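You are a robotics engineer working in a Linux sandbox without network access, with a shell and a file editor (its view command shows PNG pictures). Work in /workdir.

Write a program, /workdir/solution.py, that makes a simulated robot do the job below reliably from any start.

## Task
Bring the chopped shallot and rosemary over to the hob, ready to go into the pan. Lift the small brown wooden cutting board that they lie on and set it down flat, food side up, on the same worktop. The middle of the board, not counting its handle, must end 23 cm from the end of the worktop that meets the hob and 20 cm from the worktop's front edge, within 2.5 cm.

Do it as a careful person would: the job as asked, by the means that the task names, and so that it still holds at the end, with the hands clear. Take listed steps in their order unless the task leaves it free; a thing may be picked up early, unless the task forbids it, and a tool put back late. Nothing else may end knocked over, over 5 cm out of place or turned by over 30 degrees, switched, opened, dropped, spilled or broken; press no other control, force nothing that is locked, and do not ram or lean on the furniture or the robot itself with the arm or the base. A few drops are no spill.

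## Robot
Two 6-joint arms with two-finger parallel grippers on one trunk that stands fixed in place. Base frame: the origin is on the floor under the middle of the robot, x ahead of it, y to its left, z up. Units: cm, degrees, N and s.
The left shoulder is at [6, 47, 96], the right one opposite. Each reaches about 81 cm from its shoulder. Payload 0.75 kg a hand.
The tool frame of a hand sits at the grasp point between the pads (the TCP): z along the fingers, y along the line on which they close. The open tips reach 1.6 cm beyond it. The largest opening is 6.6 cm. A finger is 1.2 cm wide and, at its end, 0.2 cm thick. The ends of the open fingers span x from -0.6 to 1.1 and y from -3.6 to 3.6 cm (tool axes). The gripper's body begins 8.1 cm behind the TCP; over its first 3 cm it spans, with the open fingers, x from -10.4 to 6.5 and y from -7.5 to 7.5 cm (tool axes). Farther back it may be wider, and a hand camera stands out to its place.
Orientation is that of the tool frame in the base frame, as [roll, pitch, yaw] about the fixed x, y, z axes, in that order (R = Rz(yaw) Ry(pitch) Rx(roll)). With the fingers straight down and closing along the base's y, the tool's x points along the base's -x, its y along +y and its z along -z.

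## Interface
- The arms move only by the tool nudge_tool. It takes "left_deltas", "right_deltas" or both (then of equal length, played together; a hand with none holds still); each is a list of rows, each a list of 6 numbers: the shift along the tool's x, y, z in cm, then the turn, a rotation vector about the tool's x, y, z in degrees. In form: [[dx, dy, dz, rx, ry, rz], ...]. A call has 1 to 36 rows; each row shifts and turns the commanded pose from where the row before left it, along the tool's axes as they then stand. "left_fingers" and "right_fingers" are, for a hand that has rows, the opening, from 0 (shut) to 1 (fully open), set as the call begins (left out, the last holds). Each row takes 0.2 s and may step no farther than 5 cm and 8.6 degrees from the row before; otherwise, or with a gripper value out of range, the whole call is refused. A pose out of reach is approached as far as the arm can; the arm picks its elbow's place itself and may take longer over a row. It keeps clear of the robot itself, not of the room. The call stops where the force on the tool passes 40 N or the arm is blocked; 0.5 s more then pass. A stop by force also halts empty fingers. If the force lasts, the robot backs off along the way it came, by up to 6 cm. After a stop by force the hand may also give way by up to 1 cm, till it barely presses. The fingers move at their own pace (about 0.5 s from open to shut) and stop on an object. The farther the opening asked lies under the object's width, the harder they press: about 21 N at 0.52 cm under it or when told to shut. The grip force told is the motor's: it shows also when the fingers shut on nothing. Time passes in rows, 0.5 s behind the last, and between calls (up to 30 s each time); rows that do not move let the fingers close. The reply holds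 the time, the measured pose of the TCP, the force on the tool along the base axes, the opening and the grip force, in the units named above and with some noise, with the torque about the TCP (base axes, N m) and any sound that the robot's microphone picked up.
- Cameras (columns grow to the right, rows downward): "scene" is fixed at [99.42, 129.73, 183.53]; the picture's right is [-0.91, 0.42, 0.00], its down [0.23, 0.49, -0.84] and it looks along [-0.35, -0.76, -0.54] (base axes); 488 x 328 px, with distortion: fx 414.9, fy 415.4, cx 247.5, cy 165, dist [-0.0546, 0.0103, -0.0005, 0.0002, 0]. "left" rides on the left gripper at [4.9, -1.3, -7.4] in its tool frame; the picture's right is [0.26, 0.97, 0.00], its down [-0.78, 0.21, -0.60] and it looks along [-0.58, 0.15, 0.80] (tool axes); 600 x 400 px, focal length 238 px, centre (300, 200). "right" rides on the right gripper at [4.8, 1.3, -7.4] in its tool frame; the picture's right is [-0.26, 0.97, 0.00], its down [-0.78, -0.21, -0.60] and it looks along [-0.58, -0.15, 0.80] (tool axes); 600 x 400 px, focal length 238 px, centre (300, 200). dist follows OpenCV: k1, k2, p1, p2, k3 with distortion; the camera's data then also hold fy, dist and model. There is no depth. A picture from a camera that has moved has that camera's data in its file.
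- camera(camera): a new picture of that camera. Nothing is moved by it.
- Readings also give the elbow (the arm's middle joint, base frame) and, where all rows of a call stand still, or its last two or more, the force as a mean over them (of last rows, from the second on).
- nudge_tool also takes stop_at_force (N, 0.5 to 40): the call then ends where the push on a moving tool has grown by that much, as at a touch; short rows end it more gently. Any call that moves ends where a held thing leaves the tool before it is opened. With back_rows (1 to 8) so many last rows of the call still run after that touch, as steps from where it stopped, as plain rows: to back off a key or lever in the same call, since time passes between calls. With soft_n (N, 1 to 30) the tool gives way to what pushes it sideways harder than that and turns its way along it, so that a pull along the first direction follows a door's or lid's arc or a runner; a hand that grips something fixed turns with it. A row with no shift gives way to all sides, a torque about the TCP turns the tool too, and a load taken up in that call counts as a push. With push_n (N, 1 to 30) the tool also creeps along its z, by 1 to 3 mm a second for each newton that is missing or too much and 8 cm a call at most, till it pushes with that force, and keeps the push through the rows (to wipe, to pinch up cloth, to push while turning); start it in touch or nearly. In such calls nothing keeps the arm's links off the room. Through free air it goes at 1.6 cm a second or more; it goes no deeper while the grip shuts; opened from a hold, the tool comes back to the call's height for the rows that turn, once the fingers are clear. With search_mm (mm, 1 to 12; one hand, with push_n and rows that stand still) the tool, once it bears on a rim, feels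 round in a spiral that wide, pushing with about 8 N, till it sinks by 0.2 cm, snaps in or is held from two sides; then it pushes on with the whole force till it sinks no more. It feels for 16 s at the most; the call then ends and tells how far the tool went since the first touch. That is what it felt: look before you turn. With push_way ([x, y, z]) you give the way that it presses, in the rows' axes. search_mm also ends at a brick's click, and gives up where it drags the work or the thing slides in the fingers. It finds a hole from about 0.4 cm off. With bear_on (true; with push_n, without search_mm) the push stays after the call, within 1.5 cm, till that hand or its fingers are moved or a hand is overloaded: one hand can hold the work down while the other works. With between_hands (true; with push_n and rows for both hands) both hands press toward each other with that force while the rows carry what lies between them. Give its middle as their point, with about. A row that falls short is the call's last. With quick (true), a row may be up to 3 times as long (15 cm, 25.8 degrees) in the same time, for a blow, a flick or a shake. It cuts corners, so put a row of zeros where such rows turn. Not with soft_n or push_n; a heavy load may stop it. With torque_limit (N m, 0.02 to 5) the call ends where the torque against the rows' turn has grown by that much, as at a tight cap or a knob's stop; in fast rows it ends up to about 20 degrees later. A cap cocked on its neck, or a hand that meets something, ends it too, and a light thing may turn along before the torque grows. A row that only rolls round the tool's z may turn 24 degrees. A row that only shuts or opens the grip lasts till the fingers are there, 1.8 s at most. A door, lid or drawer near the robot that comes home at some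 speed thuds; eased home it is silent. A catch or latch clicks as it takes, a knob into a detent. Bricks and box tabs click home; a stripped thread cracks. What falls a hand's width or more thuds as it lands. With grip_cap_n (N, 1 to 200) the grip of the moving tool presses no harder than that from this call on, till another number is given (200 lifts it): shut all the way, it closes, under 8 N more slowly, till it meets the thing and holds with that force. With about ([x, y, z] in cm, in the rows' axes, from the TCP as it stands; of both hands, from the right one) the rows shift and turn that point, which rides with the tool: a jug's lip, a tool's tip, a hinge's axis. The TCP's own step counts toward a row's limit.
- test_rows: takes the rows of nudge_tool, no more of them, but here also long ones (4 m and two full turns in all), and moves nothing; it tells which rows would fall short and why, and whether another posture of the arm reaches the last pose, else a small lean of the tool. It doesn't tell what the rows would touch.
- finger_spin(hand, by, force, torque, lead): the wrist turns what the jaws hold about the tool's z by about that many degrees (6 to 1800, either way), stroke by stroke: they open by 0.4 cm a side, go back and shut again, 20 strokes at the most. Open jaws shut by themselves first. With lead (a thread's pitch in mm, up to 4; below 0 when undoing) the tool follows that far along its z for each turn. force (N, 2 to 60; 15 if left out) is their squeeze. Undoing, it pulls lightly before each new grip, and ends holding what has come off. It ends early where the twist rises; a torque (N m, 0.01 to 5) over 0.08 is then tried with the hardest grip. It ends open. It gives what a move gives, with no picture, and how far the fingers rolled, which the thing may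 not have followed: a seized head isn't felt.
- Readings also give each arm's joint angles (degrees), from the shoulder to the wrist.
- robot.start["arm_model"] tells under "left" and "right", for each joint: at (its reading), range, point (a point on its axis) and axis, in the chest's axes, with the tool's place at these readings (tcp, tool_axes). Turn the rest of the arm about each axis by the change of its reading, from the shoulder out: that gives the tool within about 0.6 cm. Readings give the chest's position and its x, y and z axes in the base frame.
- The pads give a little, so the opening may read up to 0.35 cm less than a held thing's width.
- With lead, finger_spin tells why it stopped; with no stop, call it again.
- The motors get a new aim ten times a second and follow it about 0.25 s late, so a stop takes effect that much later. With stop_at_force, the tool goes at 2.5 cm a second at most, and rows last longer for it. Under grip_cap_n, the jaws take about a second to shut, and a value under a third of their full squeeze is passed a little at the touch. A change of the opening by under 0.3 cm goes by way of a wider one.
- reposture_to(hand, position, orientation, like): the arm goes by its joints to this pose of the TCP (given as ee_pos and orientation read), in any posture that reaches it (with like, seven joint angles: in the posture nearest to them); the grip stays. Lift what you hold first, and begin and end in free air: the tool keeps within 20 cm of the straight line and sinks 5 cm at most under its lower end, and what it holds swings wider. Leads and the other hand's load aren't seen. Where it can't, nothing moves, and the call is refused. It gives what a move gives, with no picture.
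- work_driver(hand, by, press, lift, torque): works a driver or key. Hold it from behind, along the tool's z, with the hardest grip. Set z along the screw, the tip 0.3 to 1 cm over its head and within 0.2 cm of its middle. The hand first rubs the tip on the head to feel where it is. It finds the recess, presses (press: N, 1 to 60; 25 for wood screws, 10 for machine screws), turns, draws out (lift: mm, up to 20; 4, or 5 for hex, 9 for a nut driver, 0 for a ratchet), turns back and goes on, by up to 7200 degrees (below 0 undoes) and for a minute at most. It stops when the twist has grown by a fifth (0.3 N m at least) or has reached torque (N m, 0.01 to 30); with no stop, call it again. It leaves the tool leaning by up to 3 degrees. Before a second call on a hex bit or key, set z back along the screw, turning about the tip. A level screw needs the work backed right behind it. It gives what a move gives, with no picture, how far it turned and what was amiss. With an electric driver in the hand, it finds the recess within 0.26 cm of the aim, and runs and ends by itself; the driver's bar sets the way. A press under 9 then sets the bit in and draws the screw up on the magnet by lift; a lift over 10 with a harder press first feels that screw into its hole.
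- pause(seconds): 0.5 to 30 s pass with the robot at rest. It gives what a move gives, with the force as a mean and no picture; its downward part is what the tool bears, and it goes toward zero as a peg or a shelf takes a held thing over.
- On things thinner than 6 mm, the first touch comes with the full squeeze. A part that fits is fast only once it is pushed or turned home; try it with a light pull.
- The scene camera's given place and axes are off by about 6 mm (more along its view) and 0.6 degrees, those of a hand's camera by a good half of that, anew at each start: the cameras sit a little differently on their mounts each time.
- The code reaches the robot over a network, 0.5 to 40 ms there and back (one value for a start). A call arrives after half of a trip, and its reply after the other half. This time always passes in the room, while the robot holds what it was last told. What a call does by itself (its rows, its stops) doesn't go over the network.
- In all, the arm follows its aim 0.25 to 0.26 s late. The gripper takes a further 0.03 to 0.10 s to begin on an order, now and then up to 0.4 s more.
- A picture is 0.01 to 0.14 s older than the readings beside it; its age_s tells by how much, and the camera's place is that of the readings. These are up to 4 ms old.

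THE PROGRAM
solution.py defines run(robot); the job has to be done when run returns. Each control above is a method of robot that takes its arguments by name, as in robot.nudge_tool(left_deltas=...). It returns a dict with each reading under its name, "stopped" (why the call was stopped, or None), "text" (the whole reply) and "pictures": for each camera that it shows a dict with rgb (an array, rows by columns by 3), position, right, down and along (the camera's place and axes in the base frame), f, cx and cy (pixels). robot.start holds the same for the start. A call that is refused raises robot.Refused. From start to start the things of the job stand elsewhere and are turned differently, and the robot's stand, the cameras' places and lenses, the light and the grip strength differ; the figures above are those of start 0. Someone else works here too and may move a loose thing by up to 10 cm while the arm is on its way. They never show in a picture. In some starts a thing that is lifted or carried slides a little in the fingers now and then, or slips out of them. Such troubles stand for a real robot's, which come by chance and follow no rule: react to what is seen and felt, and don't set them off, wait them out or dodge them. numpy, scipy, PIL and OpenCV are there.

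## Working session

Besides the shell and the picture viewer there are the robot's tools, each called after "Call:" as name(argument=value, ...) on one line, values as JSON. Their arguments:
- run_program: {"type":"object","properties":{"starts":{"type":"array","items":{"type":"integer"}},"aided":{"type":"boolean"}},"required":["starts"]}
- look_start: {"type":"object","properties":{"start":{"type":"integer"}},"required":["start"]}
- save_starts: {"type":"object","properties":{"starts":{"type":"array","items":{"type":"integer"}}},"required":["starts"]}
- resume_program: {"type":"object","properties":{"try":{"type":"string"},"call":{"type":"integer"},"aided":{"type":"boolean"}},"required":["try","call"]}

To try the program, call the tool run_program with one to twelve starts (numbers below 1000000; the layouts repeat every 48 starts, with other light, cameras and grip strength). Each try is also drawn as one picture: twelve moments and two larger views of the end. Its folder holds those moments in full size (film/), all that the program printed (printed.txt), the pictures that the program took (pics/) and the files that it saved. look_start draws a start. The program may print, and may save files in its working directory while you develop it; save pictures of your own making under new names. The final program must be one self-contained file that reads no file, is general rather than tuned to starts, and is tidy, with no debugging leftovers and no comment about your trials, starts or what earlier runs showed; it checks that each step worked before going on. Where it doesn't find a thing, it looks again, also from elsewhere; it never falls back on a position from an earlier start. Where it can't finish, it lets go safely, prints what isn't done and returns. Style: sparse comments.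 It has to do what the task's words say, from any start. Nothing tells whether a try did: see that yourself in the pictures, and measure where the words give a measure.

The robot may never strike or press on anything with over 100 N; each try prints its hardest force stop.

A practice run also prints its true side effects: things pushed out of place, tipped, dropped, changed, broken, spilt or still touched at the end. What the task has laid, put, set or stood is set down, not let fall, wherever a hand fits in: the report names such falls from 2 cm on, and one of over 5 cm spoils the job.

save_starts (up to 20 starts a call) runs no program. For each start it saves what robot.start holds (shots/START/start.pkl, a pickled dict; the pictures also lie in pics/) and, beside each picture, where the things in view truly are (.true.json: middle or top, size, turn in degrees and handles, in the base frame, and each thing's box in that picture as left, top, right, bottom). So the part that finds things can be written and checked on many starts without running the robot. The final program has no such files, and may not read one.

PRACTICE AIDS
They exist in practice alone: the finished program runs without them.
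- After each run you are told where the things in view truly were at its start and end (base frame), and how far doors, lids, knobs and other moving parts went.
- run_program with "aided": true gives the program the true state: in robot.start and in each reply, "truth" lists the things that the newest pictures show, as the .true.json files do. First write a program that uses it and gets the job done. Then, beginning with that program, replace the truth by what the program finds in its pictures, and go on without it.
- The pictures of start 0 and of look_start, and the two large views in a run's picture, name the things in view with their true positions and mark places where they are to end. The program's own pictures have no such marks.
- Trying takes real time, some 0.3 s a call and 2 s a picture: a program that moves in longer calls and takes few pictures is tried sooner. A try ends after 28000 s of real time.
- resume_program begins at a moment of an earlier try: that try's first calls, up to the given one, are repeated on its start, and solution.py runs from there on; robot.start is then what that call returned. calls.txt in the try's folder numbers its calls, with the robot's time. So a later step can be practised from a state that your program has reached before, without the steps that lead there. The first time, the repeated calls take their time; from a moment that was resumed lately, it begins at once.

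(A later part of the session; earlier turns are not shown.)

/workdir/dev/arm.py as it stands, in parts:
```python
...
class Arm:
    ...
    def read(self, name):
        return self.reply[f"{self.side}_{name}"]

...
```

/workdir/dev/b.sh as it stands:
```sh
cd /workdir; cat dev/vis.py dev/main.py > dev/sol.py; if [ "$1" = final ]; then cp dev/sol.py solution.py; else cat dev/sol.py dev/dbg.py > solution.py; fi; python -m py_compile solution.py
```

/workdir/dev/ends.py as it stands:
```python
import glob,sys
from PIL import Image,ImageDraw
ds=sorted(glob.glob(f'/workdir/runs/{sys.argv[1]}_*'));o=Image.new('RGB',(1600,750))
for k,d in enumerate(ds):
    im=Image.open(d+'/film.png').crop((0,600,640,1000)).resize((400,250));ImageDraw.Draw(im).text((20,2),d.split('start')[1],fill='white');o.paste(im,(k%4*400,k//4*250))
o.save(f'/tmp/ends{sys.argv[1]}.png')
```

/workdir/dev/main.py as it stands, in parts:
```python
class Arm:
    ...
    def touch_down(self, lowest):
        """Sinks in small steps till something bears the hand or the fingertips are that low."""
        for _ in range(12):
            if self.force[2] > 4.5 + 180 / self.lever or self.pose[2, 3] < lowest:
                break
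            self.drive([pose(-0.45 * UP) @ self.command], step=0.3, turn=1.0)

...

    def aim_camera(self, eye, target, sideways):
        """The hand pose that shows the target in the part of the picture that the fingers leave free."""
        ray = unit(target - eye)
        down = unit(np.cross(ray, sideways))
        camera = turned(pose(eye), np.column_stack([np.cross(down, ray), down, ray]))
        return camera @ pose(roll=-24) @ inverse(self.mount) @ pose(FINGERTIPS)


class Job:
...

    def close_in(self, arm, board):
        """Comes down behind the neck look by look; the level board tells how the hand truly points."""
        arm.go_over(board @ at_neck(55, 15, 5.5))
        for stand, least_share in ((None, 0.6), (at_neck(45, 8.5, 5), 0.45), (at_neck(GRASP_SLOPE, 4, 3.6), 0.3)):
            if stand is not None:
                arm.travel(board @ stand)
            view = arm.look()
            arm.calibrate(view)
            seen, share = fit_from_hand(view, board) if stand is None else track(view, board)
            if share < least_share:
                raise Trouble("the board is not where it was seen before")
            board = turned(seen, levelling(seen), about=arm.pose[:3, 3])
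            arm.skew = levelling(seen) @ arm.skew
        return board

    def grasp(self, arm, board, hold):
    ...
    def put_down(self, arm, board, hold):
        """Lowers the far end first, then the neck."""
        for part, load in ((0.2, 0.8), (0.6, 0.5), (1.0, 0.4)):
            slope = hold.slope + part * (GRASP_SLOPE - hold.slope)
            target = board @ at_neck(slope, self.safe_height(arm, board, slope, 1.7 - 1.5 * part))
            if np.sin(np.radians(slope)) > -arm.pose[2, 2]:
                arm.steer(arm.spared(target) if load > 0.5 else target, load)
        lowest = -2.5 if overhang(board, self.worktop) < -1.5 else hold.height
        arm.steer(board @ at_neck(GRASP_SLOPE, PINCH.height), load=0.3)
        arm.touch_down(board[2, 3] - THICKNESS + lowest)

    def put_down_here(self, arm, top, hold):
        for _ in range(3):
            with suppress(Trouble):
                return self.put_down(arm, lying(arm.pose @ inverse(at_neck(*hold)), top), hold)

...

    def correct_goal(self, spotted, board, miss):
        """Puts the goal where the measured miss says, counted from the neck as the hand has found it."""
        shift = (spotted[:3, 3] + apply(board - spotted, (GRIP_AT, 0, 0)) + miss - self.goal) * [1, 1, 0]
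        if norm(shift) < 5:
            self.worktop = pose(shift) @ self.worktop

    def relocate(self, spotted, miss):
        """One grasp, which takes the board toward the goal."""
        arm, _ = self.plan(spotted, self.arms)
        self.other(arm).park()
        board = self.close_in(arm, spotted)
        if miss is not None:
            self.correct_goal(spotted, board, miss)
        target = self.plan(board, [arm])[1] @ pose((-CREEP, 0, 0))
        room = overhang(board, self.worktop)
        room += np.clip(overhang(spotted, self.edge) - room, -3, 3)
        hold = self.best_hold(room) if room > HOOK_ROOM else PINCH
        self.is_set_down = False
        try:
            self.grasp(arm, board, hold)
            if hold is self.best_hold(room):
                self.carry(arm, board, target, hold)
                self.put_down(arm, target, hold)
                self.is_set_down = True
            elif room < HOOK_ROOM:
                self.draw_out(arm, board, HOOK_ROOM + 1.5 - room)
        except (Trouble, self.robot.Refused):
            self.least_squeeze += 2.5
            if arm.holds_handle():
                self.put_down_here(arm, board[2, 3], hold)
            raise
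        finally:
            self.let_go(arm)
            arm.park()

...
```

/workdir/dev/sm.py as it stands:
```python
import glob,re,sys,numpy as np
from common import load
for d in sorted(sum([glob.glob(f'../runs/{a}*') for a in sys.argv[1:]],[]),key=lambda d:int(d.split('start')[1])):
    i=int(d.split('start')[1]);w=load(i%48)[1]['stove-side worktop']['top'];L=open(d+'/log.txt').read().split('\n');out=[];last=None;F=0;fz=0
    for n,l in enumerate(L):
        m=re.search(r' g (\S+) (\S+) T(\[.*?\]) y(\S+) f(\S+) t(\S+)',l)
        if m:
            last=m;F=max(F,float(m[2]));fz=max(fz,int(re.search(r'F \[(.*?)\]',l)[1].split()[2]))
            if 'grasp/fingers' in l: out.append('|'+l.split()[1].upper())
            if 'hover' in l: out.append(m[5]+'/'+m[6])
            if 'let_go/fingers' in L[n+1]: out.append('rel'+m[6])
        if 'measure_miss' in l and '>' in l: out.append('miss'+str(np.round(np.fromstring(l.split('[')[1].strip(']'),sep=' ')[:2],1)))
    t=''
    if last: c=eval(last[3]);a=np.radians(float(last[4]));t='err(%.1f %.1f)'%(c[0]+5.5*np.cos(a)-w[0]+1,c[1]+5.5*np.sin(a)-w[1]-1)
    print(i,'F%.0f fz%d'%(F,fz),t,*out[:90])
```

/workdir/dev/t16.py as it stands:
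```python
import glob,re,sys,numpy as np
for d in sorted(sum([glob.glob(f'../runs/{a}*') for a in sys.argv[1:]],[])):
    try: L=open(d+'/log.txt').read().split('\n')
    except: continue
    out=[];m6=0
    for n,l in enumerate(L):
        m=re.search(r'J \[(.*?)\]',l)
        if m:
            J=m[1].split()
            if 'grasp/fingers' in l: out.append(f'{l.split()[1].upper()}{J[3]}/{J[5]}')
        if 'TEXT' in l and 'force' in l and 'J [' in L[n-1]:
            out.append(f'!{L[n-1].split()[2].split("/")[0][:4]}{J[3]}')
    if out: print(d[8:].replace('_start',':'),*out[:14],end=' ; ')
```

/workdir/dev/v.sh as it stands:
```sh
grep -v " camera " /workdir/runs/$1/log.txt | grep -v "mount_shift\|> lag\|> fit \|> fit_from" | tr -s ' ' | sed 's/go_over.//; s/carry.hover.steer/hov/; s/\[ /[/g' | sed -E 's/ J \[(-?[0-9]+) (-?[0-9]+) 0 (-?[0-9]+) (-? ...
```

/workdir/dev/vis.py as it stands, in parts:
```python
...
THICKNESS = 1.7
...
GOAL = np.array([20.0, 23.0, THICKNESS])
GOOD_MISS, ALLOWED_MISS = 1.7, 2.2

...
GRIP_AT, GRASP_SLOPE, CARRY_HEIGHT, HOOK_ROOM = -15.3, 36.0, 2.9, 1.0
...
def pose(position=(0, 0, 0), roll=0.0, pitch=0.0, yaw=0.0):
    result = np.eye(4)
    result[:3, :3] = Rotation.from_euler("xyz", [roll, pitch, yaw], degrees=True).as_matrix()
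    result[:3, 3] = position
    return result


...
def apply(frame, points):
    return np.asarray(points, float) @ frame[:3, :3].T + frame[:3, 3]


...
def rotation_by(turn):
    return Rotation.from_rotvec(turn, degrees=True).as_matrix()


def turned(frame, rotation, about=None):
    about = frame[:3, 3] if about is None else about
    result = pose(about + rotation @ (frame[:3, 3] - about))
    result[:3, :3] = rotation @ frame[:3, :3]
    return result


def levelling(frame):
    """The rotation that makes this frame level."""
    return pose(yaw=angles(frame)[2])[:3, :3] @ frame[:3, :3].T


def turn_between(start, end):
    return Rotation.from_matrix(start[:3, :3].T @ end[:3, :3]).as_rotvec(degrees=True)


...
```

```bash
cd /workdir/dev; cp main.py main_v4.py; python - <<'E'
s=open('main.py').read()
def rep(a,b):
    global s
    assert s.count(a)==1,a
    s=s.replace(a,b)
rep('''    def close_in(self, arm, board):
        """Comes down behind the neck look by look; the level board tells how the hand truly points."""
''','''    def close_in(self, arm, spotted):
        """Comes down behind the neck look by look; the way the board lies tells how the hand truly points."""
        board = spotted
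''')
rep('''            board = turned(seen, levelling(seen), about=arm.pose[:3, 3])
            arm.skew = levelling(seen) @ arm.skew
        return board
''','''            board = arm.realign(seen, levelling(seen))
        turn = turn_between(board, spotted)
        return arm.realign(board, rotation_by(turn)) if norm(turn) < 8 else board
''')
rep('''    def aim_camera(self''','''    def realign(self, seen, rotation):
        """Corrects the hand's orientation, and with it a pose that its camera has seen."""
        self.skew = rotation @ self.skew
        return turned(seen, rotation, about=self.pose[:3, 3])

    def aim_camera(self''')
rep('''    def correct_goal(self, spotted, board, miss):
        """Puts the goal where the measured miss says, counted from the neck as the hand has found it."""
        shift = (spotted[:3, 3] + apply(board - spotted, (GRIP_AT, 0, 0)) + miss - self.goal) * [1, 1, 0]
''','''    def correct_goal(self, board, miss):
        """Puts the goal where the measured miss says, counted from the board as the hand has found it."""
        shift = (board[:3, 3] + miss - self.goal) * [1, 1, 0]
''')
rep("self.correct_goal(spotted, board, miss)","self.correct_goal(board, miss)")
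rep('''                self.put_down(arm, target, hold)
                self.is_set_down = True
''','''                self.put_down(arm, target, hold)
''')
rep('''        arm.touch_down(board[2, 3] - THICKNESS + lowest)
''','''        arm.touch_down(board[2, 3] - THICKNESS + lowest)
        self.is_set_down = True
''')
rep('''    def put_down_here(self, arm, top, hold):
        for _ in range(3):''','''    def put_down_here(self, arm, top, hold):
        for _ in range(5):''')
open('main.py','w').write(s)
E
sed -i 's/GOOD_MISS, ALLOWED_MISS = 1.7, 2.2/GOOD_MISS, ALLOWED_MISS = 1.8, 2.2/' vis.py; sh b.sh
```

```text
(no output)
```

Call:
resume_program(try="041_start96208", call=47, aided=true)

```text
start 96208: the program ran to its end; ended at 135 s after 55 calls; force stops 0; side effects: none; picture: runs/045_start96208/film.png
truly, at the start (base frame, cm): small cutting board middle [57.6, 15.5, 92.2], turned 0.0 degrees; stove-side worktop top [66.0, -18.0, 91.4], turned -90.0 degrees
truly, at the end (base frame, cm): small cutting board middle [60.0, -13.8, 92.2], turned -32.0 degrees; stove-side worktop top [66.0, -18.0, 91.4], turned -90.0 degrees; roast potato piece middle [50.5, -50.5, 93.4], turned -84.0 degrees; roast potato piece middle [52.2, -50.9, 93.6], turned -33.0 degrees; roast potato piece middle [49.4, -53.1, 93.5], turned -90.0 degrees; roast potato piece middle [54.7, -49.3, 93.6], turned -90.0 degrees; roast potato piece middle [51.7, -52.6, 93.4], turned -89.0 degrees; roast potato piece middle [53.6, -51.4, 93.2], turned -89.0 degrees; roast potato piece middle [56.2, -50.5, 94.2], turned -81.0 degrees; roast potato piece middle [57.4, -49.7, 93.3], turned -91.0 degrees; roast potato piece middle [55.8, -51.4, 93.2],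 turned -90.0 degrees; roast potato piece middle [51.0, -55.2, 93.2], turned -90.0 degrees; roast potato piece middle [53.5, -54.0, 93.6], turned -90.0 degrees; roast potato piece middle [53.1, -55.6, 93.5], turned -64.0 degrees; roast potato piece middle [57.3, -52.8, 93.4], turned -90.0 degrees; roast potato piece middle [56.4, -55.0, 95.2], turned -87.0 degrees
truly, parts that move: cutlery drawer slides from 0 (shut) to 420 (open) mm: 0 at the start, 0 to 0 on the way, 0 at the end
The board lies by the hob, 0.5 cm from the asked place.
```

```bash
cd /workdir/dev; sh b.sh final; python sm.py 045; python t16.py 045; sh v.sh 045_start96208 | grep -E "hov|plan|close_in \[|put_down|error" | cut -c1-135 | head -16
```

```text
96208 F27 fz11 err(-0.3 0.3) miss[ 1.9 -0.3] |R 3.4/4.1 5.0/5.8 4.1/4.4 rel0.0 miss[ 0.3 -0.4]
045:96208 R57/81 ;  > plan right[64.8 -17.1 93.1][0. 0. -30.5]
 > close_in [62.9 -17.4 92.6][-0. 0. -31.1]
 > plan right[64.8 -17.7 92.6][0. 0. -32.5]
34 r hov [49.5 -9.4 94.4][2.9 17.5 -34.7] F [2 3 -2] g 4.37 27.0 T[57.9, -13.4, 96.0] y-32.0 f3.4 t4.1 J61,51,55,-72,91,110
 > error [-2.04 -0.75 -0.03]
36 r hov [50. -8.8 96. ][5.7 17.7 -33.8] F [-9 -13 -7] g 4.37 27.0 T[58.3, -12.8, 97.6] y-32.0 f5.0 t5.8 J61,51,52,-72,91,110
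 > error [-0.2 -0.41 -0.27]
38 r hov [51.4 -9. 95. ][4.6 18.2 -34.7] F [-18 -29 -5] g 4.37 26.9 T[59.6, -13.1, 96.5] y-32.0 f4.1 t4.4 J60,54,48,-71,90,107
 > error [0.06 -0.13 0.24]
40 r put_down/steer [51.4 -8.9 93.9][4.2 22.6 -34.9] F [-8 -12 -10] g 4.37 27.0 T[59.7, -13.2, 94.7] y-32.0 f0.8 t4.0 J59,54,47,-67,90,
41 r put_down/steer [51.1 -9.2 93.1][4.2 30.5 -34.1] F [17 32 -6] g 4.37 27.3 T[59.6, -13.5, 93.8] y-32.0 f0.0 t3.0 J58,51,50,-60,86,10
42 r put_down/steer [51.1 -9.2 91.1][4.8 41.3 -33.2] F [9 17 -8] g 4.38 26.9 T[59.9, -13.8, 92.4] y-32.0 f0.0 t0.3 J55,50,50,-49,83,101
43 r put_down/steer [51.2 -9.2 90.8][5. 41. -33.1] F [1 7 7] g 4.36 27.3 T[60.0, -13.8, 92.2] y-32.0 f0.0 t0.0 J55,50,50,-50,82,102
44 r put_down/touch_down [51.3 -9.2 90.8][5.2 40.3 -33.1] F [2 10 11] g 4.36 26.6 T[60.0, -13.8, 92.2] y-32.0 f0.0 t0.0 J56,50,51,-50,8
```

Call:
run_program(starts=[144000,144054,144106,144160,144205,144258,144310,144365,144418,144471,144525,144575])

```text
start 144000: the program ran to its end; ended at 66 s after 45 calls; force stops 0; side effects: none; picture: runs/046_start144000/film.png
truly, at the start (base frame, cm): small cutting board middle [47.3, 19.8, 92.2], turned 0.0 degrees; stove-side worktop top [66.0, -23.0, 91.4], turned -90.0 degrees
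truly, at the end (base frame, cm): small cutting board middle [61.2, -16.9, 92.2], turned -40.0 degrees; stove-side worktop top [66.0, -23.0, 91.4], turned -90.0 degrees; roast potato piece middle [50.5, -55.5, 93.4], turned -84.0 degrees; roast potato piece middle [52.2, -55.9, 93.6], turned -33.0 degrees; roast potato piece middle [54.7, -54.3, 93.6], turned -90.0 degrees; roast potato piece middle [49.4, -58.1, 93.5], turned -90.0 degrees; roast potato piece middle [51.7, -57.6, 93.4], turned -89.0 degrees; roast potato piece middle [53.6, -56.4, 93.2], turned -89.0 degrees; roast potato piece middle [56.2, -55.4, 94.2], turned -81.0 degrees; roast potato piece middle [57.4, -54.7, 93.3], turned -91.0 degrees; roast potato piece middle [55.8, -56.4, 93.2], turned -90.0 degrees; roast potato piece middle [51.0, -60.2, 93.2], turned -90.0 degrees; roast potato piece middle [53.5, -59.0, 93.6], turned -90.0 degrees; roast potato piece middle [53.1, -60.6, 93.5], turned -64.0 degrees; roast potato piece middle [57.4, -57.8, 93.4], turned -90.0 degrees; roast potato piece middle [56.4, -60.0, 95.2], turned -87.0 degrees
truly, parts that move: cutlery drawer slides from 0 (shut) to 420 (open) mm: 0 at the start, 0 to 0 on the way, 0 at the end; baking top drawer slides from 0 (shut) to 420 (open) mm: 0 at the start, 0 to 0 on the way, 0 at the end
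The board lies by the hob, 1.6 cm from the asked place.

start 144054: the program ran to its end; ended at 68 s after 49 calls; force stops 0; side effects: none; picture: runs/046_start144054/film.png
truly, at the start (base frame, cm): small cutting board middle [62.0, 20.5, 92.2], turned 0.0 degrees; stove-side worktop top [66.0, -18.0, 91.4], turned -90.0 degrees
truly, at the end (base frame, cm): small cutting board middle [59.2, -15.1, 92.2], turned -33.0 degrees; stove-side worktop top [66.0, -18.0, 91.4], turned -90.0 degrees; roast potato piece middle [50.5, -50.5, 93.4], turned -84.0 degrees; roast potato piece middle [52.2, -50.9, 93.6], turned -33.0 degrees; roast potato piece middle [49.4, -53.1, 93.5], turned -90.0 degrees; roast potato piece middle [54.7, -49.3, 93.6], turned -90.0 degrees; roast potato piece middle [51.7, -52.6, 93.4], turned -89.0 degrees; roast potato piece middle [53.6, -51.4, 93.2], turned -89.0 degrees; roast potato piece middle [56.2, -50.4, 94.2], turned -81.0 degrees; roast potato piece middle [57.4, -49.7, 93.3], turned -91.0 degrees; roast potato piece middle [51.0, -55.2, 93.2], turned -90.0 degrees; roast potato piece middle [55.8, -51.4, 93.2], turned -90.0 degrees; roast potato piece middle [53.5, -54.0, 93.6], turned -90.0 degrees; roast potato piece middle [53.1, -55.6, 93.5], turned -64.0 degrees; roast potato piece middle [56.4, -55.0, 95.2], turned -87.0 degrees; roast potato piece middle [57.4, -52.8, 93.4], turned -90.0 degrees
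truly, parts that move: baking top drawer slides from 0 (shut) to 420 (open) mm: 0 at the start, 0 to 0 on the way, 0 at the end; cutlery drawer slides from 0 (shut) to 420 (open) mm: 0 at the start, 0 to 0 on the way, 0 at the end
The board lies by the hob, 1.7 cm from the asked place.

start 144106: the program ran to its end; ended at 61 s after 45 calls; force stops 0; side effects: none; picture: runs/046_start144106/film.png
truly, at the start (base frame, cm): small cutting board middle [57.2, 19.1, 92.2], turned 0.0 degrees; stove-side worktop top [66.0, -18.0, 91.4], turned -90.0 degrees
truly, at the end (base frame, cm): small cutting board middle [60.0, -13.1, 92.2], turned -31.0 degrees; stove-side worktop top [66.0, -18.0, 91.4], turned -90.0 degrees; roast potato piece middle [50.5, -50.5, 93.4], turned -84.0 degrees; roast potato piece middle [52.2, -50.9, 93.6], turned -33.0 degrees; roast potato piece middle [49.4, -53.1, 93.5], turned -90.0 degrees; roast potato piece middle [54.7, -49.3, 93.6], turned -90.0 degrees; roast potato piece middle [51.7, -52.6, 93.4], turned -89.0 degrees; roast potato piece middle [53.6, -51.4, 93.2], turned -89.0 degrees; roast potato piece middle [56.2, -50.5, 94.2], turned -81.0 degrees; roast potato piece middle [57.4, -49.7, 93.3], turned -91.0 degrees; roast potato piece middle [51.0, -55.2, 93.2], turned -90.0 degrees; roast potato piece middle [55.8, -51.4, 93.2], turned -90.0 degrees; roast potato piece middle [53.5, -54.0, 93.6], turned -90.0 degrees; roast potato piece middle [53.1, -55.6, 93.5], turned -64.0 degrees; roast potato piece middle [57.3, -52.8, 93.4], turned -90.0 degrees; roast potato piece middle [56.4, -55.0, 95.2], turned -87.0 degrees
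truly, parts that move: baking top drawer slides from 0 (shut) to 420 (open) mm: 0 at the start, 0 to 0 on the way, 0 at the end; cutlery drawer slides from 0 (shut) to 420 (open) mm: 0 at the start, 0 to 0 on the way, 0 at the end
The board lies by the hob, 1.0 cm from the asked place.

start 144160: the program ran to its end; ended at 124 s after 86 calls; force stops 0; side effects: none; picture: runs/046_start144160/film.png
truly, at the start (base frame, cm): small cutting board middle [57.6, 15.5, 92.2], turned 0.0 degrees; stove-side worktop top [66.0, -18.0, 91.4], turned -90.0 degrees
truly, at the end (base frame, cm): small cutting board middle [60.2, -13.7, 92.2], turned -32.0 degrees; stove-side worktop top [66.0, -18.0, 91.4], turned -90.0 degrees; roast potato piece middle [50.5, -50.5, 93.4], turned -84.0 degrees; roast potato piece middle [52.2, -50.9, 93.6], turned -33.0 degrees; roast potato piece middle [49.4, -53.1, 93.5], turned -90.0 degrees; roast potato piece middle [54.7, -49.3, 93.6], turned -90.0 degrees; roast potato piece middle [51.7, -52.6, 93.4], turned -89.0 degrees; roast potato piece middle [53.6, -51.4, 93.2], turned -89.0 degrees; roast potato piece middle [56.2, -50.5, 94.2], turned -81.0 degrees; roast potato piece middle [57.4, -49.7, 93.3], turned -91.0 degrees; roast potato piece middle [51.0, -55.2, 93.2], turned -90.0 degrees; roast potato piece middle [55.8, -51.4, 93.2], turned -90.0 degrees; roast potato piece middle [53.5, -54.0, 93.6], turned -90.0 degrees; roast potato piece middle [53.1, -55.6, 93.5], turned -64.0 degrees; roast potato piece middle [57.3, -52.8, 93.4], turned -90.0 degrees; roast potato piece middle [56.4, -55.0, 95.2], turned -87.0 degrees
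truly, parts that move: cutlery drawer slides from 0 (shut) to 420 (open) mm: 0 at the start, 0 to 0 on the way, 0 at the end
The board lies by the hob, 0.4 cm from the asked place.

start 144205: the program ran to its end; ended at 103 s after 71 calls; force stops 0; side effects: none; picture: runs/046_start144205/film.png
truly, at the start (base frame, cm): small cutting board middle [59.9, 14.6, 92.2], turned 0.0 degrees; stove-side worktop top [61.0, -13.0, 91.4], turned -90.0 degrees; roast potato piece middle [47.2, -45.9, 93.6], turned -33.0 degrees; roast potato piece middle [44.4, -48.1, 93.5], turned -90.0 degrees; roast potato piece middle [48.6, -46.4, 93.2], turned -89.0 degrees
truly, at the end (base frame, cm): small cutting board middle [54.0, -10.9, 92.2], turned -27.0 degrees; stove-side worktop top [61.0, -13.0, 91.4], turned -90.0 degrees; roast potato piece middle [45.5, -45.5, 93.4], turned -84.0 degrees; roast potato piece middle [47.2, -45.9, 93.6], turned -33.0 degrees; roast potato piece middle [44.4, -48.1, 93.5], turned -90.0 degrees; roast potato piece middle [49.7, -44.3, 93.6], turned -90.0 degrees; roast potato piece middle [46.7, -47.6, 93.4], turned -89.0 degrees; roast potato piece middle [48.6, -46.4, 93.2], turned -89.0 degrees; roast potato piece middle [51.2, -45.4, 94.2], turned -81.0 degrees; roast potato piece middle [52.4, -44.7, 93.3], turned -91.0 degrees; roast potato piece middle [46.0, -50.2, 93.2], turned -90.0 degrees; roast potato piece middle [50.8, -46.4, 93.2], turned -90.0 degrees; roast potato piece middle [48.5, -49.0, 93.6], turned -90.0 degrees; roast potato piece middle [48.1, -50.6, 93.5], turned -64.0 degrees; roast potato piece middle [51.4, -50.0, 95.2], turned -87.0 degrees; roast potato piece middle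 [52.4, -47.8, 93.4], turned -90.0 degrees
truly, parts that move: cutlery drawer slides from 0 (shut) to 420 (open) mm: 0 at the start, 0 to 0 on the way, 0 at the end
Looking again: the left arm was stopped (stopped in row 4 (left hand): the held thing left the tool; the commanded pose is now the measured one).
The board lies by the hob, 1.7 cm from the asked place.

start 144258: the program ran to its end; ended at 66 s after 48 calls; force stops 0; side effects: none; picture: runs/046_start144258/film.png
truly, at the start (base frame, cm): small cutting board middle [52.1, 19.5, 92.2], turned 0.0 degrees; stove-side worktop top [61.0, -18.0, 91.4], turned -90.0 degrees; roast potato piece middle [45.5, -50.5, 93.4], turned -84.0 degrees; roast potato piece middle [47.2, -50.9, 93.6], turned -33.0 degrees; roast potato piece middle [44.4, -53.1, 93.5], turned -90.0 degrees; cutlery drawer middle [62.3, -14.1, 77.5], slid to 0.0 (shut 0.0, open 42.0); roast potato piece middle [48.5, -54.0, 93.6], turned -90.0 degrees; roast potato piece middle [46.0, -55.2, 93.2], turned -90.0 degrees; roast potato piece middle [55.3, -51.0, 93.5], turned -89.0 degrees; roast potato piece middle [57.8, -49.6, 93.2], turned -90.0 degrees
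truly, at the end (base frame, cm): small cutting board middle [54.7, -15.2, 92.2], turned -31.0 degrees; stove-side worktop top [61.0, -18.0, 91.4], turned -90.0 degrees; roast potato piece middle [45.5, -50.5, 93.4], turned -84.0 degrees; roast potato piece middle [47.2, -50.9, 93.6], turned -33.0 degrees; roast potato piece middle [49.7, -49.3, 93.6], turned -90.0 degrees; roast potato piece middle [44.4, -53.1, 93.5], turned -90.0 degrees; roast potato piece middle [46.7, -52.6, 93.4], turned -89.0 degrees; roast potato piece middle [51.2, -50.4, 94.2], turned -81.0 degrees; roast potato piece middle [48.6, -51.4, 93.2], turned -89.0 degrees; roast potato piece middle [52.4, -49.7, 93.3], turned -91.0 degrees; roast potato piece middle [50.8, -51.4, 93.2], turned -90.0 degrees; roast potato piece middle [48.5, -54.0, 93.6], turned -90.0 degrees; roast potato piece middle [46.0, -55.2, 93.2], turned -90.0 degrees; roast potato piece middle [48.1, -55.6, 93.5], turned -64.0 degrees; roast potato piece middle [52.4, -52.8, 93.4], turned -90.0 degrees; roast potato piece middle [51.4, -55.0, 95.2], turned -87.0 degrees
truly, parts that move: cutlery drawer slides from 0 (shut) to 420 (open) mm: 0 at the start, 0 to 0 on the way, 0 at the end; baking top drawer slides from 0 (shut) to 420 (open) mm: 0 at the start, 0 to 0 on the way, 0 at the end
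The board lies by the hob, 1.2 cm from the asked place.

start 144310: the program ran to its end; ended at 66 s after 51 calls; force stops 0; side effects: none; picture: runs/046_start144310/film.png
truly, at the start (base frame, cm): small cutting board middle [47.1, 19.8, 92.2], turned 0.0 degrees; stove-side worktop top [66.0, -18.0, 91.4], turned -90.0 degrees
truly, at the end (base frame, cm): small cutting board middle [61.4, -13.3, 92.2], turned -31.0 degrees; stove-side worktop top [66.0, -18.0, 91.4], turned -90.0 degrees; roast potato piece middle [50.5, -50.5, 93.4], turned -84.0 degrees; roast potato piece middle [52.2, -50.9, 93.6], turned -33.0 degrees; roast potato piece middle [49.4, -53.1, 93.5], turned -90.0 degrees; roast potato piece middle [54.7, -49.3, 93.6], turned -90.0 degrees; roast potato piece middle [51.7, -52.6, 93.4], turned -89.0 degrees; roast potato piece middle [53.6, -51.4, 93.2], turned -89.0 degrees; roast potato piece middle [56.2, -50.4, 94.2], turned -81.0 degrees; roast potato piece middle [57.4, -49.7, 93.3], turned -91.0 degrees; roast potato piece middle [51.0, -55.2, 93.2], turned -90.0 degrees; roast potato piece middle [55.8, -51.4, 93.2], turned -90.0 degrees; roast potato piece middle [53.5, -54.0, 93.6], turned -90.0 degrees; roast potato piece middle [53.1, -55.6, 93.5], turned -64.0 degrees; roast potato piece middle [57.4, -52.8, 93.4], turned -90.0 degrees; roast potato piece middle [56.4, -55.0, 95.2], turned -87.0 degrees
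truly, parts that move: cutlery drawer slides from 0 (shut) to 420 (open) mm: 0 at the start, 0 to 0 on the way, 0 at the end
The board lies by the hob, 1.7 cm from the asked place.

start 144365: the program ran to its end; ended at 63 s after 45 calls; force stops 0; side effects: none; picture: runs/046_start144365/film.png
truly, at the start (base frame, cm): small cutting board middle [54.7, 20.4, 92.2], turned 0.0 degrees; stove-side worktop top [56.0, -8.0, 91.4], turned -90.0 degrees; roast potato piece middle [40.5, -40.5, 93.4], turned -84.0 degrees; roast potato piece middle [44.7, -39.3, 93.6], turned -90.0 degrees; roast potato piece middle [42.2, -40.9, 93.6], turned -33.0 degrees; roast potato piece middle [39.4, -43.1, 93.5], turned -90.0 degrees; roast potato piece middle [46.2, -40.4, 94.2], turned -81.0 degrees; roast potato piece middle [47.4, -39.7, 93.3], turned -91.0 degrees; roast potato piece middle [41.7, -42.6, 93.4], turned -89.0 degrees; roast potato piece middle [43.5, -44.0, 93.6], turned -90.0 degrees; roast potato piece middle [41.0, -45.2, 93.2], turned -90.0 degrees; roast potato piece middle [47.4, -42.8, 93.4], turned -90.0 degrees; roast potato piece middle [50.3, -41.0, 93.5], turned -89.0 degrees; roast potato piece middle [43.1, -45.6, 93.5], turned -64.0 degrees; roast potato piece middle [46.4, -45.0, 95.2], turned -87.0 degrees; roast potato piece middle [52.2, -40.9, 93.9], turned -140.0 degrees
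truly, at the end (base frame, cm): small cutting board middle [48.1, -6.2, 92.2], turned -15.0 degrees; stove-side worktop top [56.0, -8.0, 91.4], turned -90.0 degrees; roast potato piece middle [40.5, -40.5, 93.4], turned -84.0 degrees; roast potato piece middle [42.2, -40.9, 93.6], turned -33.0 degrees; roast potato piece middle [39.4, -43.1, 93.5], turned -90.0 degrees; roast potato piece middle [44.7, -39.3, 93.6], turned -90.0 degrees; roast potato piece middle [41.7, -42.6, 93.4], turned -89.0 degrees; roast potato piece middle [43.6, -41.4, 93.2], turned -89.0 degrees; roast potato piece middle [46.2, -40.4, 94.2], turned -81.0 degrees; roast potato piece middle [47.4, -39.7, 93.3], turned -91.0 degrees; roast potato piece middle [45.8, -41.4, 93.2], turned -90.0 degrees; roast potato piece middle [41.0, -45.2, 93.2], turned -90.0 degrees; roast potato piece middle [43.5, -44.0, 93.6], turned -90.0 degrees; roast potato piece middle [43.1, -45.6, 93.5], turned -64.0 degrees; roast potato piece middle [46.4, -45.0, 95.2], turned -87.0 degrees; roast potato piece middle [47.4, -42.8, 93.4], turned -90.0 degrees
truly, parts that move: cutlery drawer slides from 0 (shut) to 420 (open) mm: 0 at the start, 0 to 0 on the way, 0 at the end
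The board lies by the hob, 1.7 cm from the asked place.

start 144418: the program ran to its end; ended at 97 s after 67 calls; force stops 0; side effects: none; picture: runs/046_start144418/film.png
truly, at the start (base frame, cm): small cutting board middle [55.1, 12.6, 92.2], turned 0.0 degrees; stove-side worktop top [51.0, -13.0, 91.4], turned -90.0 degrees; roast potato piece middle [35.5, -45.5, 93.4], turned -84.0 degrees; nylon spatula middle [64.2, 58.1, 91.9], turned -76.0 degrees; roast potato piece middle [39.7, -44.3, 93.6], turned -90.0 degrees; roast potato piece middle [37.2, -45.9, 93.6], turned -33.0 degrees; roast potato piece middle [42.4, -44.7, 93.3], turned -91.0 degrees; roast potato piece middle [34.4, -48.1, 93.5], turned -90.0 degrees; roast potato piece middle [36.7, -47.6, 93.4], turned -89.0 degrees; cutlery drawer middle [52.3, -9.2, 77.5], slid to 0.0 (shut 0.0, open 42.0); roast potato piece middle [38.5, -49.0, 93.6], turned -90.0 degrees; trivet middle [66.0, 92.0, 92.3], turned -90.0 degrees; roast potato piece middle [45.3, -46.0, 93.5], turned -89.0 degrees; roast potato piece middle [47.8, -44.6, 93.2], turned -90.0 degrees; roast potato piece middle [36.0, -50.2, 93.2], turned -90.0 degrees; baking top drawer middle [52.2, 49.0, 77.4], slid to 0.0 (shut 0.0, open 42.0)
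truly, at the end (base frame, cm): small cutting board middle [43.6, -11.4, 92.2], turned -21.0 degrees; stove-side worktop top [51.0, -13.0, 91.4], turned -90.0 degrees; roast potato piece middle [35.5, -45.5, 93.4], turned -84.0 degrees; roast potato piece middle [37.2, -45.9, 93.6], turned -33.0 degrees; roast potato piece middle [39.7, -44.3, 93.6], turned -90.0 degrees; roast potato piece middle [34.4, -48.1, 93.5], turned -90.0 degrees; roast potato piece middle [41.2, -45.5, 94.2], turned -81.0 degrees; roast potato piece middle [38.6, -46.4, 93.2], turned -89.0 degrees; roast potato piece middle [36.7, -47.6, 93.4], turned -89.0 degrees; roast potato piece middle [42.4, -44.7, 93.3], turned -91.0 degrees; roast potato piece middle [40.8, -46.4, 93.2], turned -90.0 degrees; roast potato piece middle [38.5, -49.0, 93.6], turned -90.0 degrees; roast potato piece middle [42.3, -47.8, 93.4], turned -90.0 degrees; roast potato piece middle [41.4, -50.0, 95.2], turned -87.0 degrees; roast potato piece middle [45.3, -46.0, 93.5], turned -89.0 degrees; roast potato piece middle [41.0, -49.6, 93.4], turned -90.0 degrees
truly, parts that move: cutlery drawer slides from 0 (shut) to 420 (open) mm: 0 at the start, 0 to 0 on the way, 0 at the end; baking top drawer slides from 0 (shut) to 420 (open) mm: 0 at the start, 0 to 0 on the way, 0 at the end
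Looking again: the left arm was stopped (stopped in row 4 (left hand): the held thing left the tool; the commanded pose is now the measured one).
The board lies by the hob, 1.7 cm from the asked place.

start 144471: the program ran to its end; ended at 63 s after 49 calls; force stops 0; side effects: none; picture: runs/046_start144471/film.png
truly, at the start (base frame, cm): small cutting board middle [32.0, 9.8, 92.2], turned 0.0 degrees; stove-side worktop top [51.0, -13.0, 91.4], turned -90.0 degrees; roast potato piece middle [35.5, -45.5, 93.4], turned -84.0 degrees; roast potato piece middle [39.7, -44.3, 93.6], turned -90.0 degrees; roast potato piece middle [37.2, -45.9, 93.6], turned -33.0 degrees; roast potato piece middle [42.4, -44.7, 93.3], turned -91.0 degrees; roast potato piece middle [41.2, -45.5, 94.2], turned -81.0 degrees; roast potato piece middle [38.6, -46.4, 93.2], turned -89.0 degrees; roast potato piece middle [34.4, -48.1, 93.5], turned -90.0 degrees; roast potato piece middle [36.7, -47.6, 93.4], turned -89.0 degrees; cutlery drawer middle [52.3, -9.2, 77.5], slid to 0.0 (shut 0.0, open 42.0); roast potato piece middle [38.5, -49.0, 93.6], turned -90.0 degrees; roast potato piece middle [45.3, -46.0, 93.5], turned -89.0 degrees; roast potato piece middle [47.8, -44.6, 93.2], turned -90.0 degrees; roast potato piece middle [42.3, -47.8, 93.4], turned -90.0 degrees; roast potato piece middle [36.0, -50.2, 93.2], turned -90.0 degrees
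truly, at the end (base frame, cm): small cutting board middle [45.2, -9.3, 92.2], turned -18.0 degrees; stove-side worktop top [51.0, -13.0, 91.4], turned -90.0 degrees; roast potato piece middle [35.5, -45.5, 93.4], turned -84.0 degrees; roast potato piece middle [37.2, -45.9, 93.6], turned -33.0 degrees; roast potato piece middle [39.7, -44.3, 93.6], turned -90.0 degrees; roast potato piece middle [34.4, -48.1, 93.5], turned -90.0 degrees; roast potato piece middle [41.2, -45.5, 94.2], turned -81.0 degrees; roast potato piece middle [38.6, -46.4, 93.2], turned -89.0 degrees; roast potato piece middle [36.7, -47.6, 93.4], turned -89.0 degrees; roast potato piece middle [42.4, -44.7, 93.3], turned -91.0 degrees; roast potato piece middle [40.8, -46.4, 93.2], turned -90.0 degrees; roast potato piece middle [38.5, -49.0, 93.6], turned -90.0 degrees; roast potato piece middle [36.0, -50.2, 93.2], turned -90.0 degrees; roast potato piece middle [42.3, -47.8, 93.4], turned -90.0 degrees; roast potato piece middle [38.1, -50.6, 93.5], turned -64.0 degrees; roast potato piece middle [41.4, -50.0, 95.2], turned -87.0 degrees
truly, parts that move: cutlery drawer slides from 0 (shut) to 420 (open) mm: 0 at the start, 0 to 0 on the way, 0 at the end
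The board lies by the hob, 1.1 cm from the asked place.

start 144525: the program ran to its end; ended at 70 s after 50 calls; force stops 0; side effects: none; picture: runs/046_start144525/film.png
truly, at the start (base frame, cm): small cutting board middle [62.0, 26.8, 92.2], turned 0.0 degrees; stove-side worktop top [61.0, -13.0, 91.4], turned -90.0 degrees
truly, at the end (base frame, cm): small cutting board middle [54.9, -8.4, 92.2], turned -25.0 degrees; stove-side worktop top [61.0, -13.0, 91.4], turned -90.0 degrees; roast potato piece middle [45.5, -45.5, 93.4], turned -84.0 degrees; roast potato piece middle [47.2, -45.9, 93.6], turned -33.0 degrees; roast potato piece middle [44.4, -48.1, 93.5], turned -90.0 degrees; roast potato piece middle [49.7, -44.3, 93.6], turned -90.0 degrees; roast potato piece middle [46.7, -47.6, 93.4], turned -89.0 degrees; roast potato piece middle [48.6, -46.4, 93.2], turned -89.0 degrees; roast potato piece middle [51.2, -45.5, 94.2], turned -81.0 degrees; roast potato piece middle [52.4, -44.7, 93.3], turned -91.0 degrees; roast potato piece middle [46.0, -50.2, 93.2], turned -90.0 degrees; roast potato piece middle [50.8, -46.4, 93.2], turned -90.0 degrees; roast potato piece middle [48.5, -49.0, 93.6], turned -90.0 degrees; roast potato piece middle [48.1, -50.6, 93.5], turned -64.0 degrees; roast potato piece middle [51.4, -50.0, 95.2], turned -87.0 degrees; roast potato piece middle [52.3, -47.8, 93.4], turned -90.0 degrees
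truly, parts that move: baking top drawer slides from 0 (shut) to 420 (open) mm: 0 at the start, 0 to 0 on the way, 0 at the end; cutlery drawer slides from 0 (shut) to 420 (open) mm: 0 at the start, 0 to 0 on the way, 0 at the end
The board lies by the hob, 1.5 cm from the asked place.

start 144575: the program ran to its end; ended at 277 s after 188 calls; force stops 0; side effects: none; picture: runs/046_start144575/film.png
truly, at the start (base frame, cm): small cutting board middle [64.2, 17.1, 92.2], turned 0.0 degrees; stove-side worktop top [66.0, -18.0, 91.4], turned -90.0 degrees
truly, at the end (base frame, cm): small cutting board middle [59.5, -14.4, 92.2], turned -25.0 degrees; stove-side worktop top [66.0, -18.0, 91.4], turned -90.0 degrees; roast potato piece middle [50.5, -50.5, 93.4], turned -84.0 degrees; roast potato piece middle [52.2, -50.9, 93.6], turned -33.0 degrees; roast potato piece middle [49.4, -53.1, 93.5], turned -90.0 degrees; roast potato piece middle [54.7, -49.3, 93.6], turned -90.0 degrees; roast potato piece middle [51.7, -52.6, 93.4], turned -89.0 degrees; roast potato piece middle [53.6, -51.4, 93.2], turned -89.0 degrees; roast potato piece middle [56.2, -50.5, 94.2], turned -81.0 degrees; roast potato piece middle [57.4, -49.7, 93.3], turned -91.0 degrees; roast potato piece middle [51.0, -55.2, 93.2], turned -90.0 degrees; roast potato piece middle [55.8, -51.4, 93.2], turned -90.0 degrees; roast potato piece middle [53.5, -54.0, 93.6], turned -90.0 degrees; roast potato piece middle [53.1, -55.6, 93.5], turned -64.0 degrees; roast potato piece middle [57.3, -52.8, 93.4], turned -90.0 degrees; roast potato piece middle [56.4, -55.0, 95.2], turned -87.0 degrees
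truly, parts that move: baking top drawer slides from 0 (shut) to 420 (open) mm: 0 at the start, 0 to 0 on the way, 0 at the end; cutlery drawer slides from 0 (shut) to 420 (open) mm: 0 at the start, 0 to 0 on the way, 0 at the end
Looking again: the board slipped out of the fingers.
Looking again: the board sags in the fingers.
The board lies by the hob, 0.4 cm from the asked place.
```

```bash
cd /workdir; python dev/fin.py <<E
144000 61.2 -16.9 -40 66 -23
144054 59.2 -15.1 -33 66 -18
144106 60.0 -13.1 -31 66 -18
144160 60.2 -13.7 -32 66 -18
144205 54.0 -10.9 -27 61 -13
144258 54.7 -15.2 -31 61 -18
144310 61.4 -13.3 -31 66 -18
144365 48.1 -6.2 -15 56 -8
144418 43.6 -11.4 -21 51 -13
144471 45.2 -9.3 -18 51 -13
144525 54.9 -8.4 -25 61 -13
144575 59.5 -14.4 -25 66 -18
E
cat dev/fin.py; python dev/ends.py 046; cmp solution.py runs/046_start144000/solution.py && echo same; wc solution.py
```

```text
144000 front 20.4 hob 24.6 miss 1.6
144054 front 18.8 hob 21.9 miss 1.6
144106 front 19.7 hob 24.1 miss 1.1
144160 front 19.9 hob 23.4 miss 0.4
144205 front 18.9 hob 21.6 miss 1.8
144258 front 19.4 hob 22.0 miss 1.2
144310 front 21.1 hob 23.9 miss 1.4
144365 front 18.4 hob 22.4 miss 1.7
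144418 front 18.7 hob 21.6 miss 1.9
144471 front 20.4 hob 24.0 miss 1.1
144525 front 19.9 hob 24.3 miss 1.3
144575 front 19.5 hob 23.3 miss 0.6
import sys,numpy as np
for l in sys.stdin:
    if l.strip():
        s,x,y,a,tx,ty=map(float,l.split());a=np.radians(a)
        e=np.array([x+5.5*np.cos(a)-tx+1,y+5.5*np.sin(a)-ty-1]);print(int(s),'front %.1f hob %.1f miss %.1f'%(20+e[0],23+e[1],np.hypot(*e)))
same
  837  4845 40164 solution.py
```

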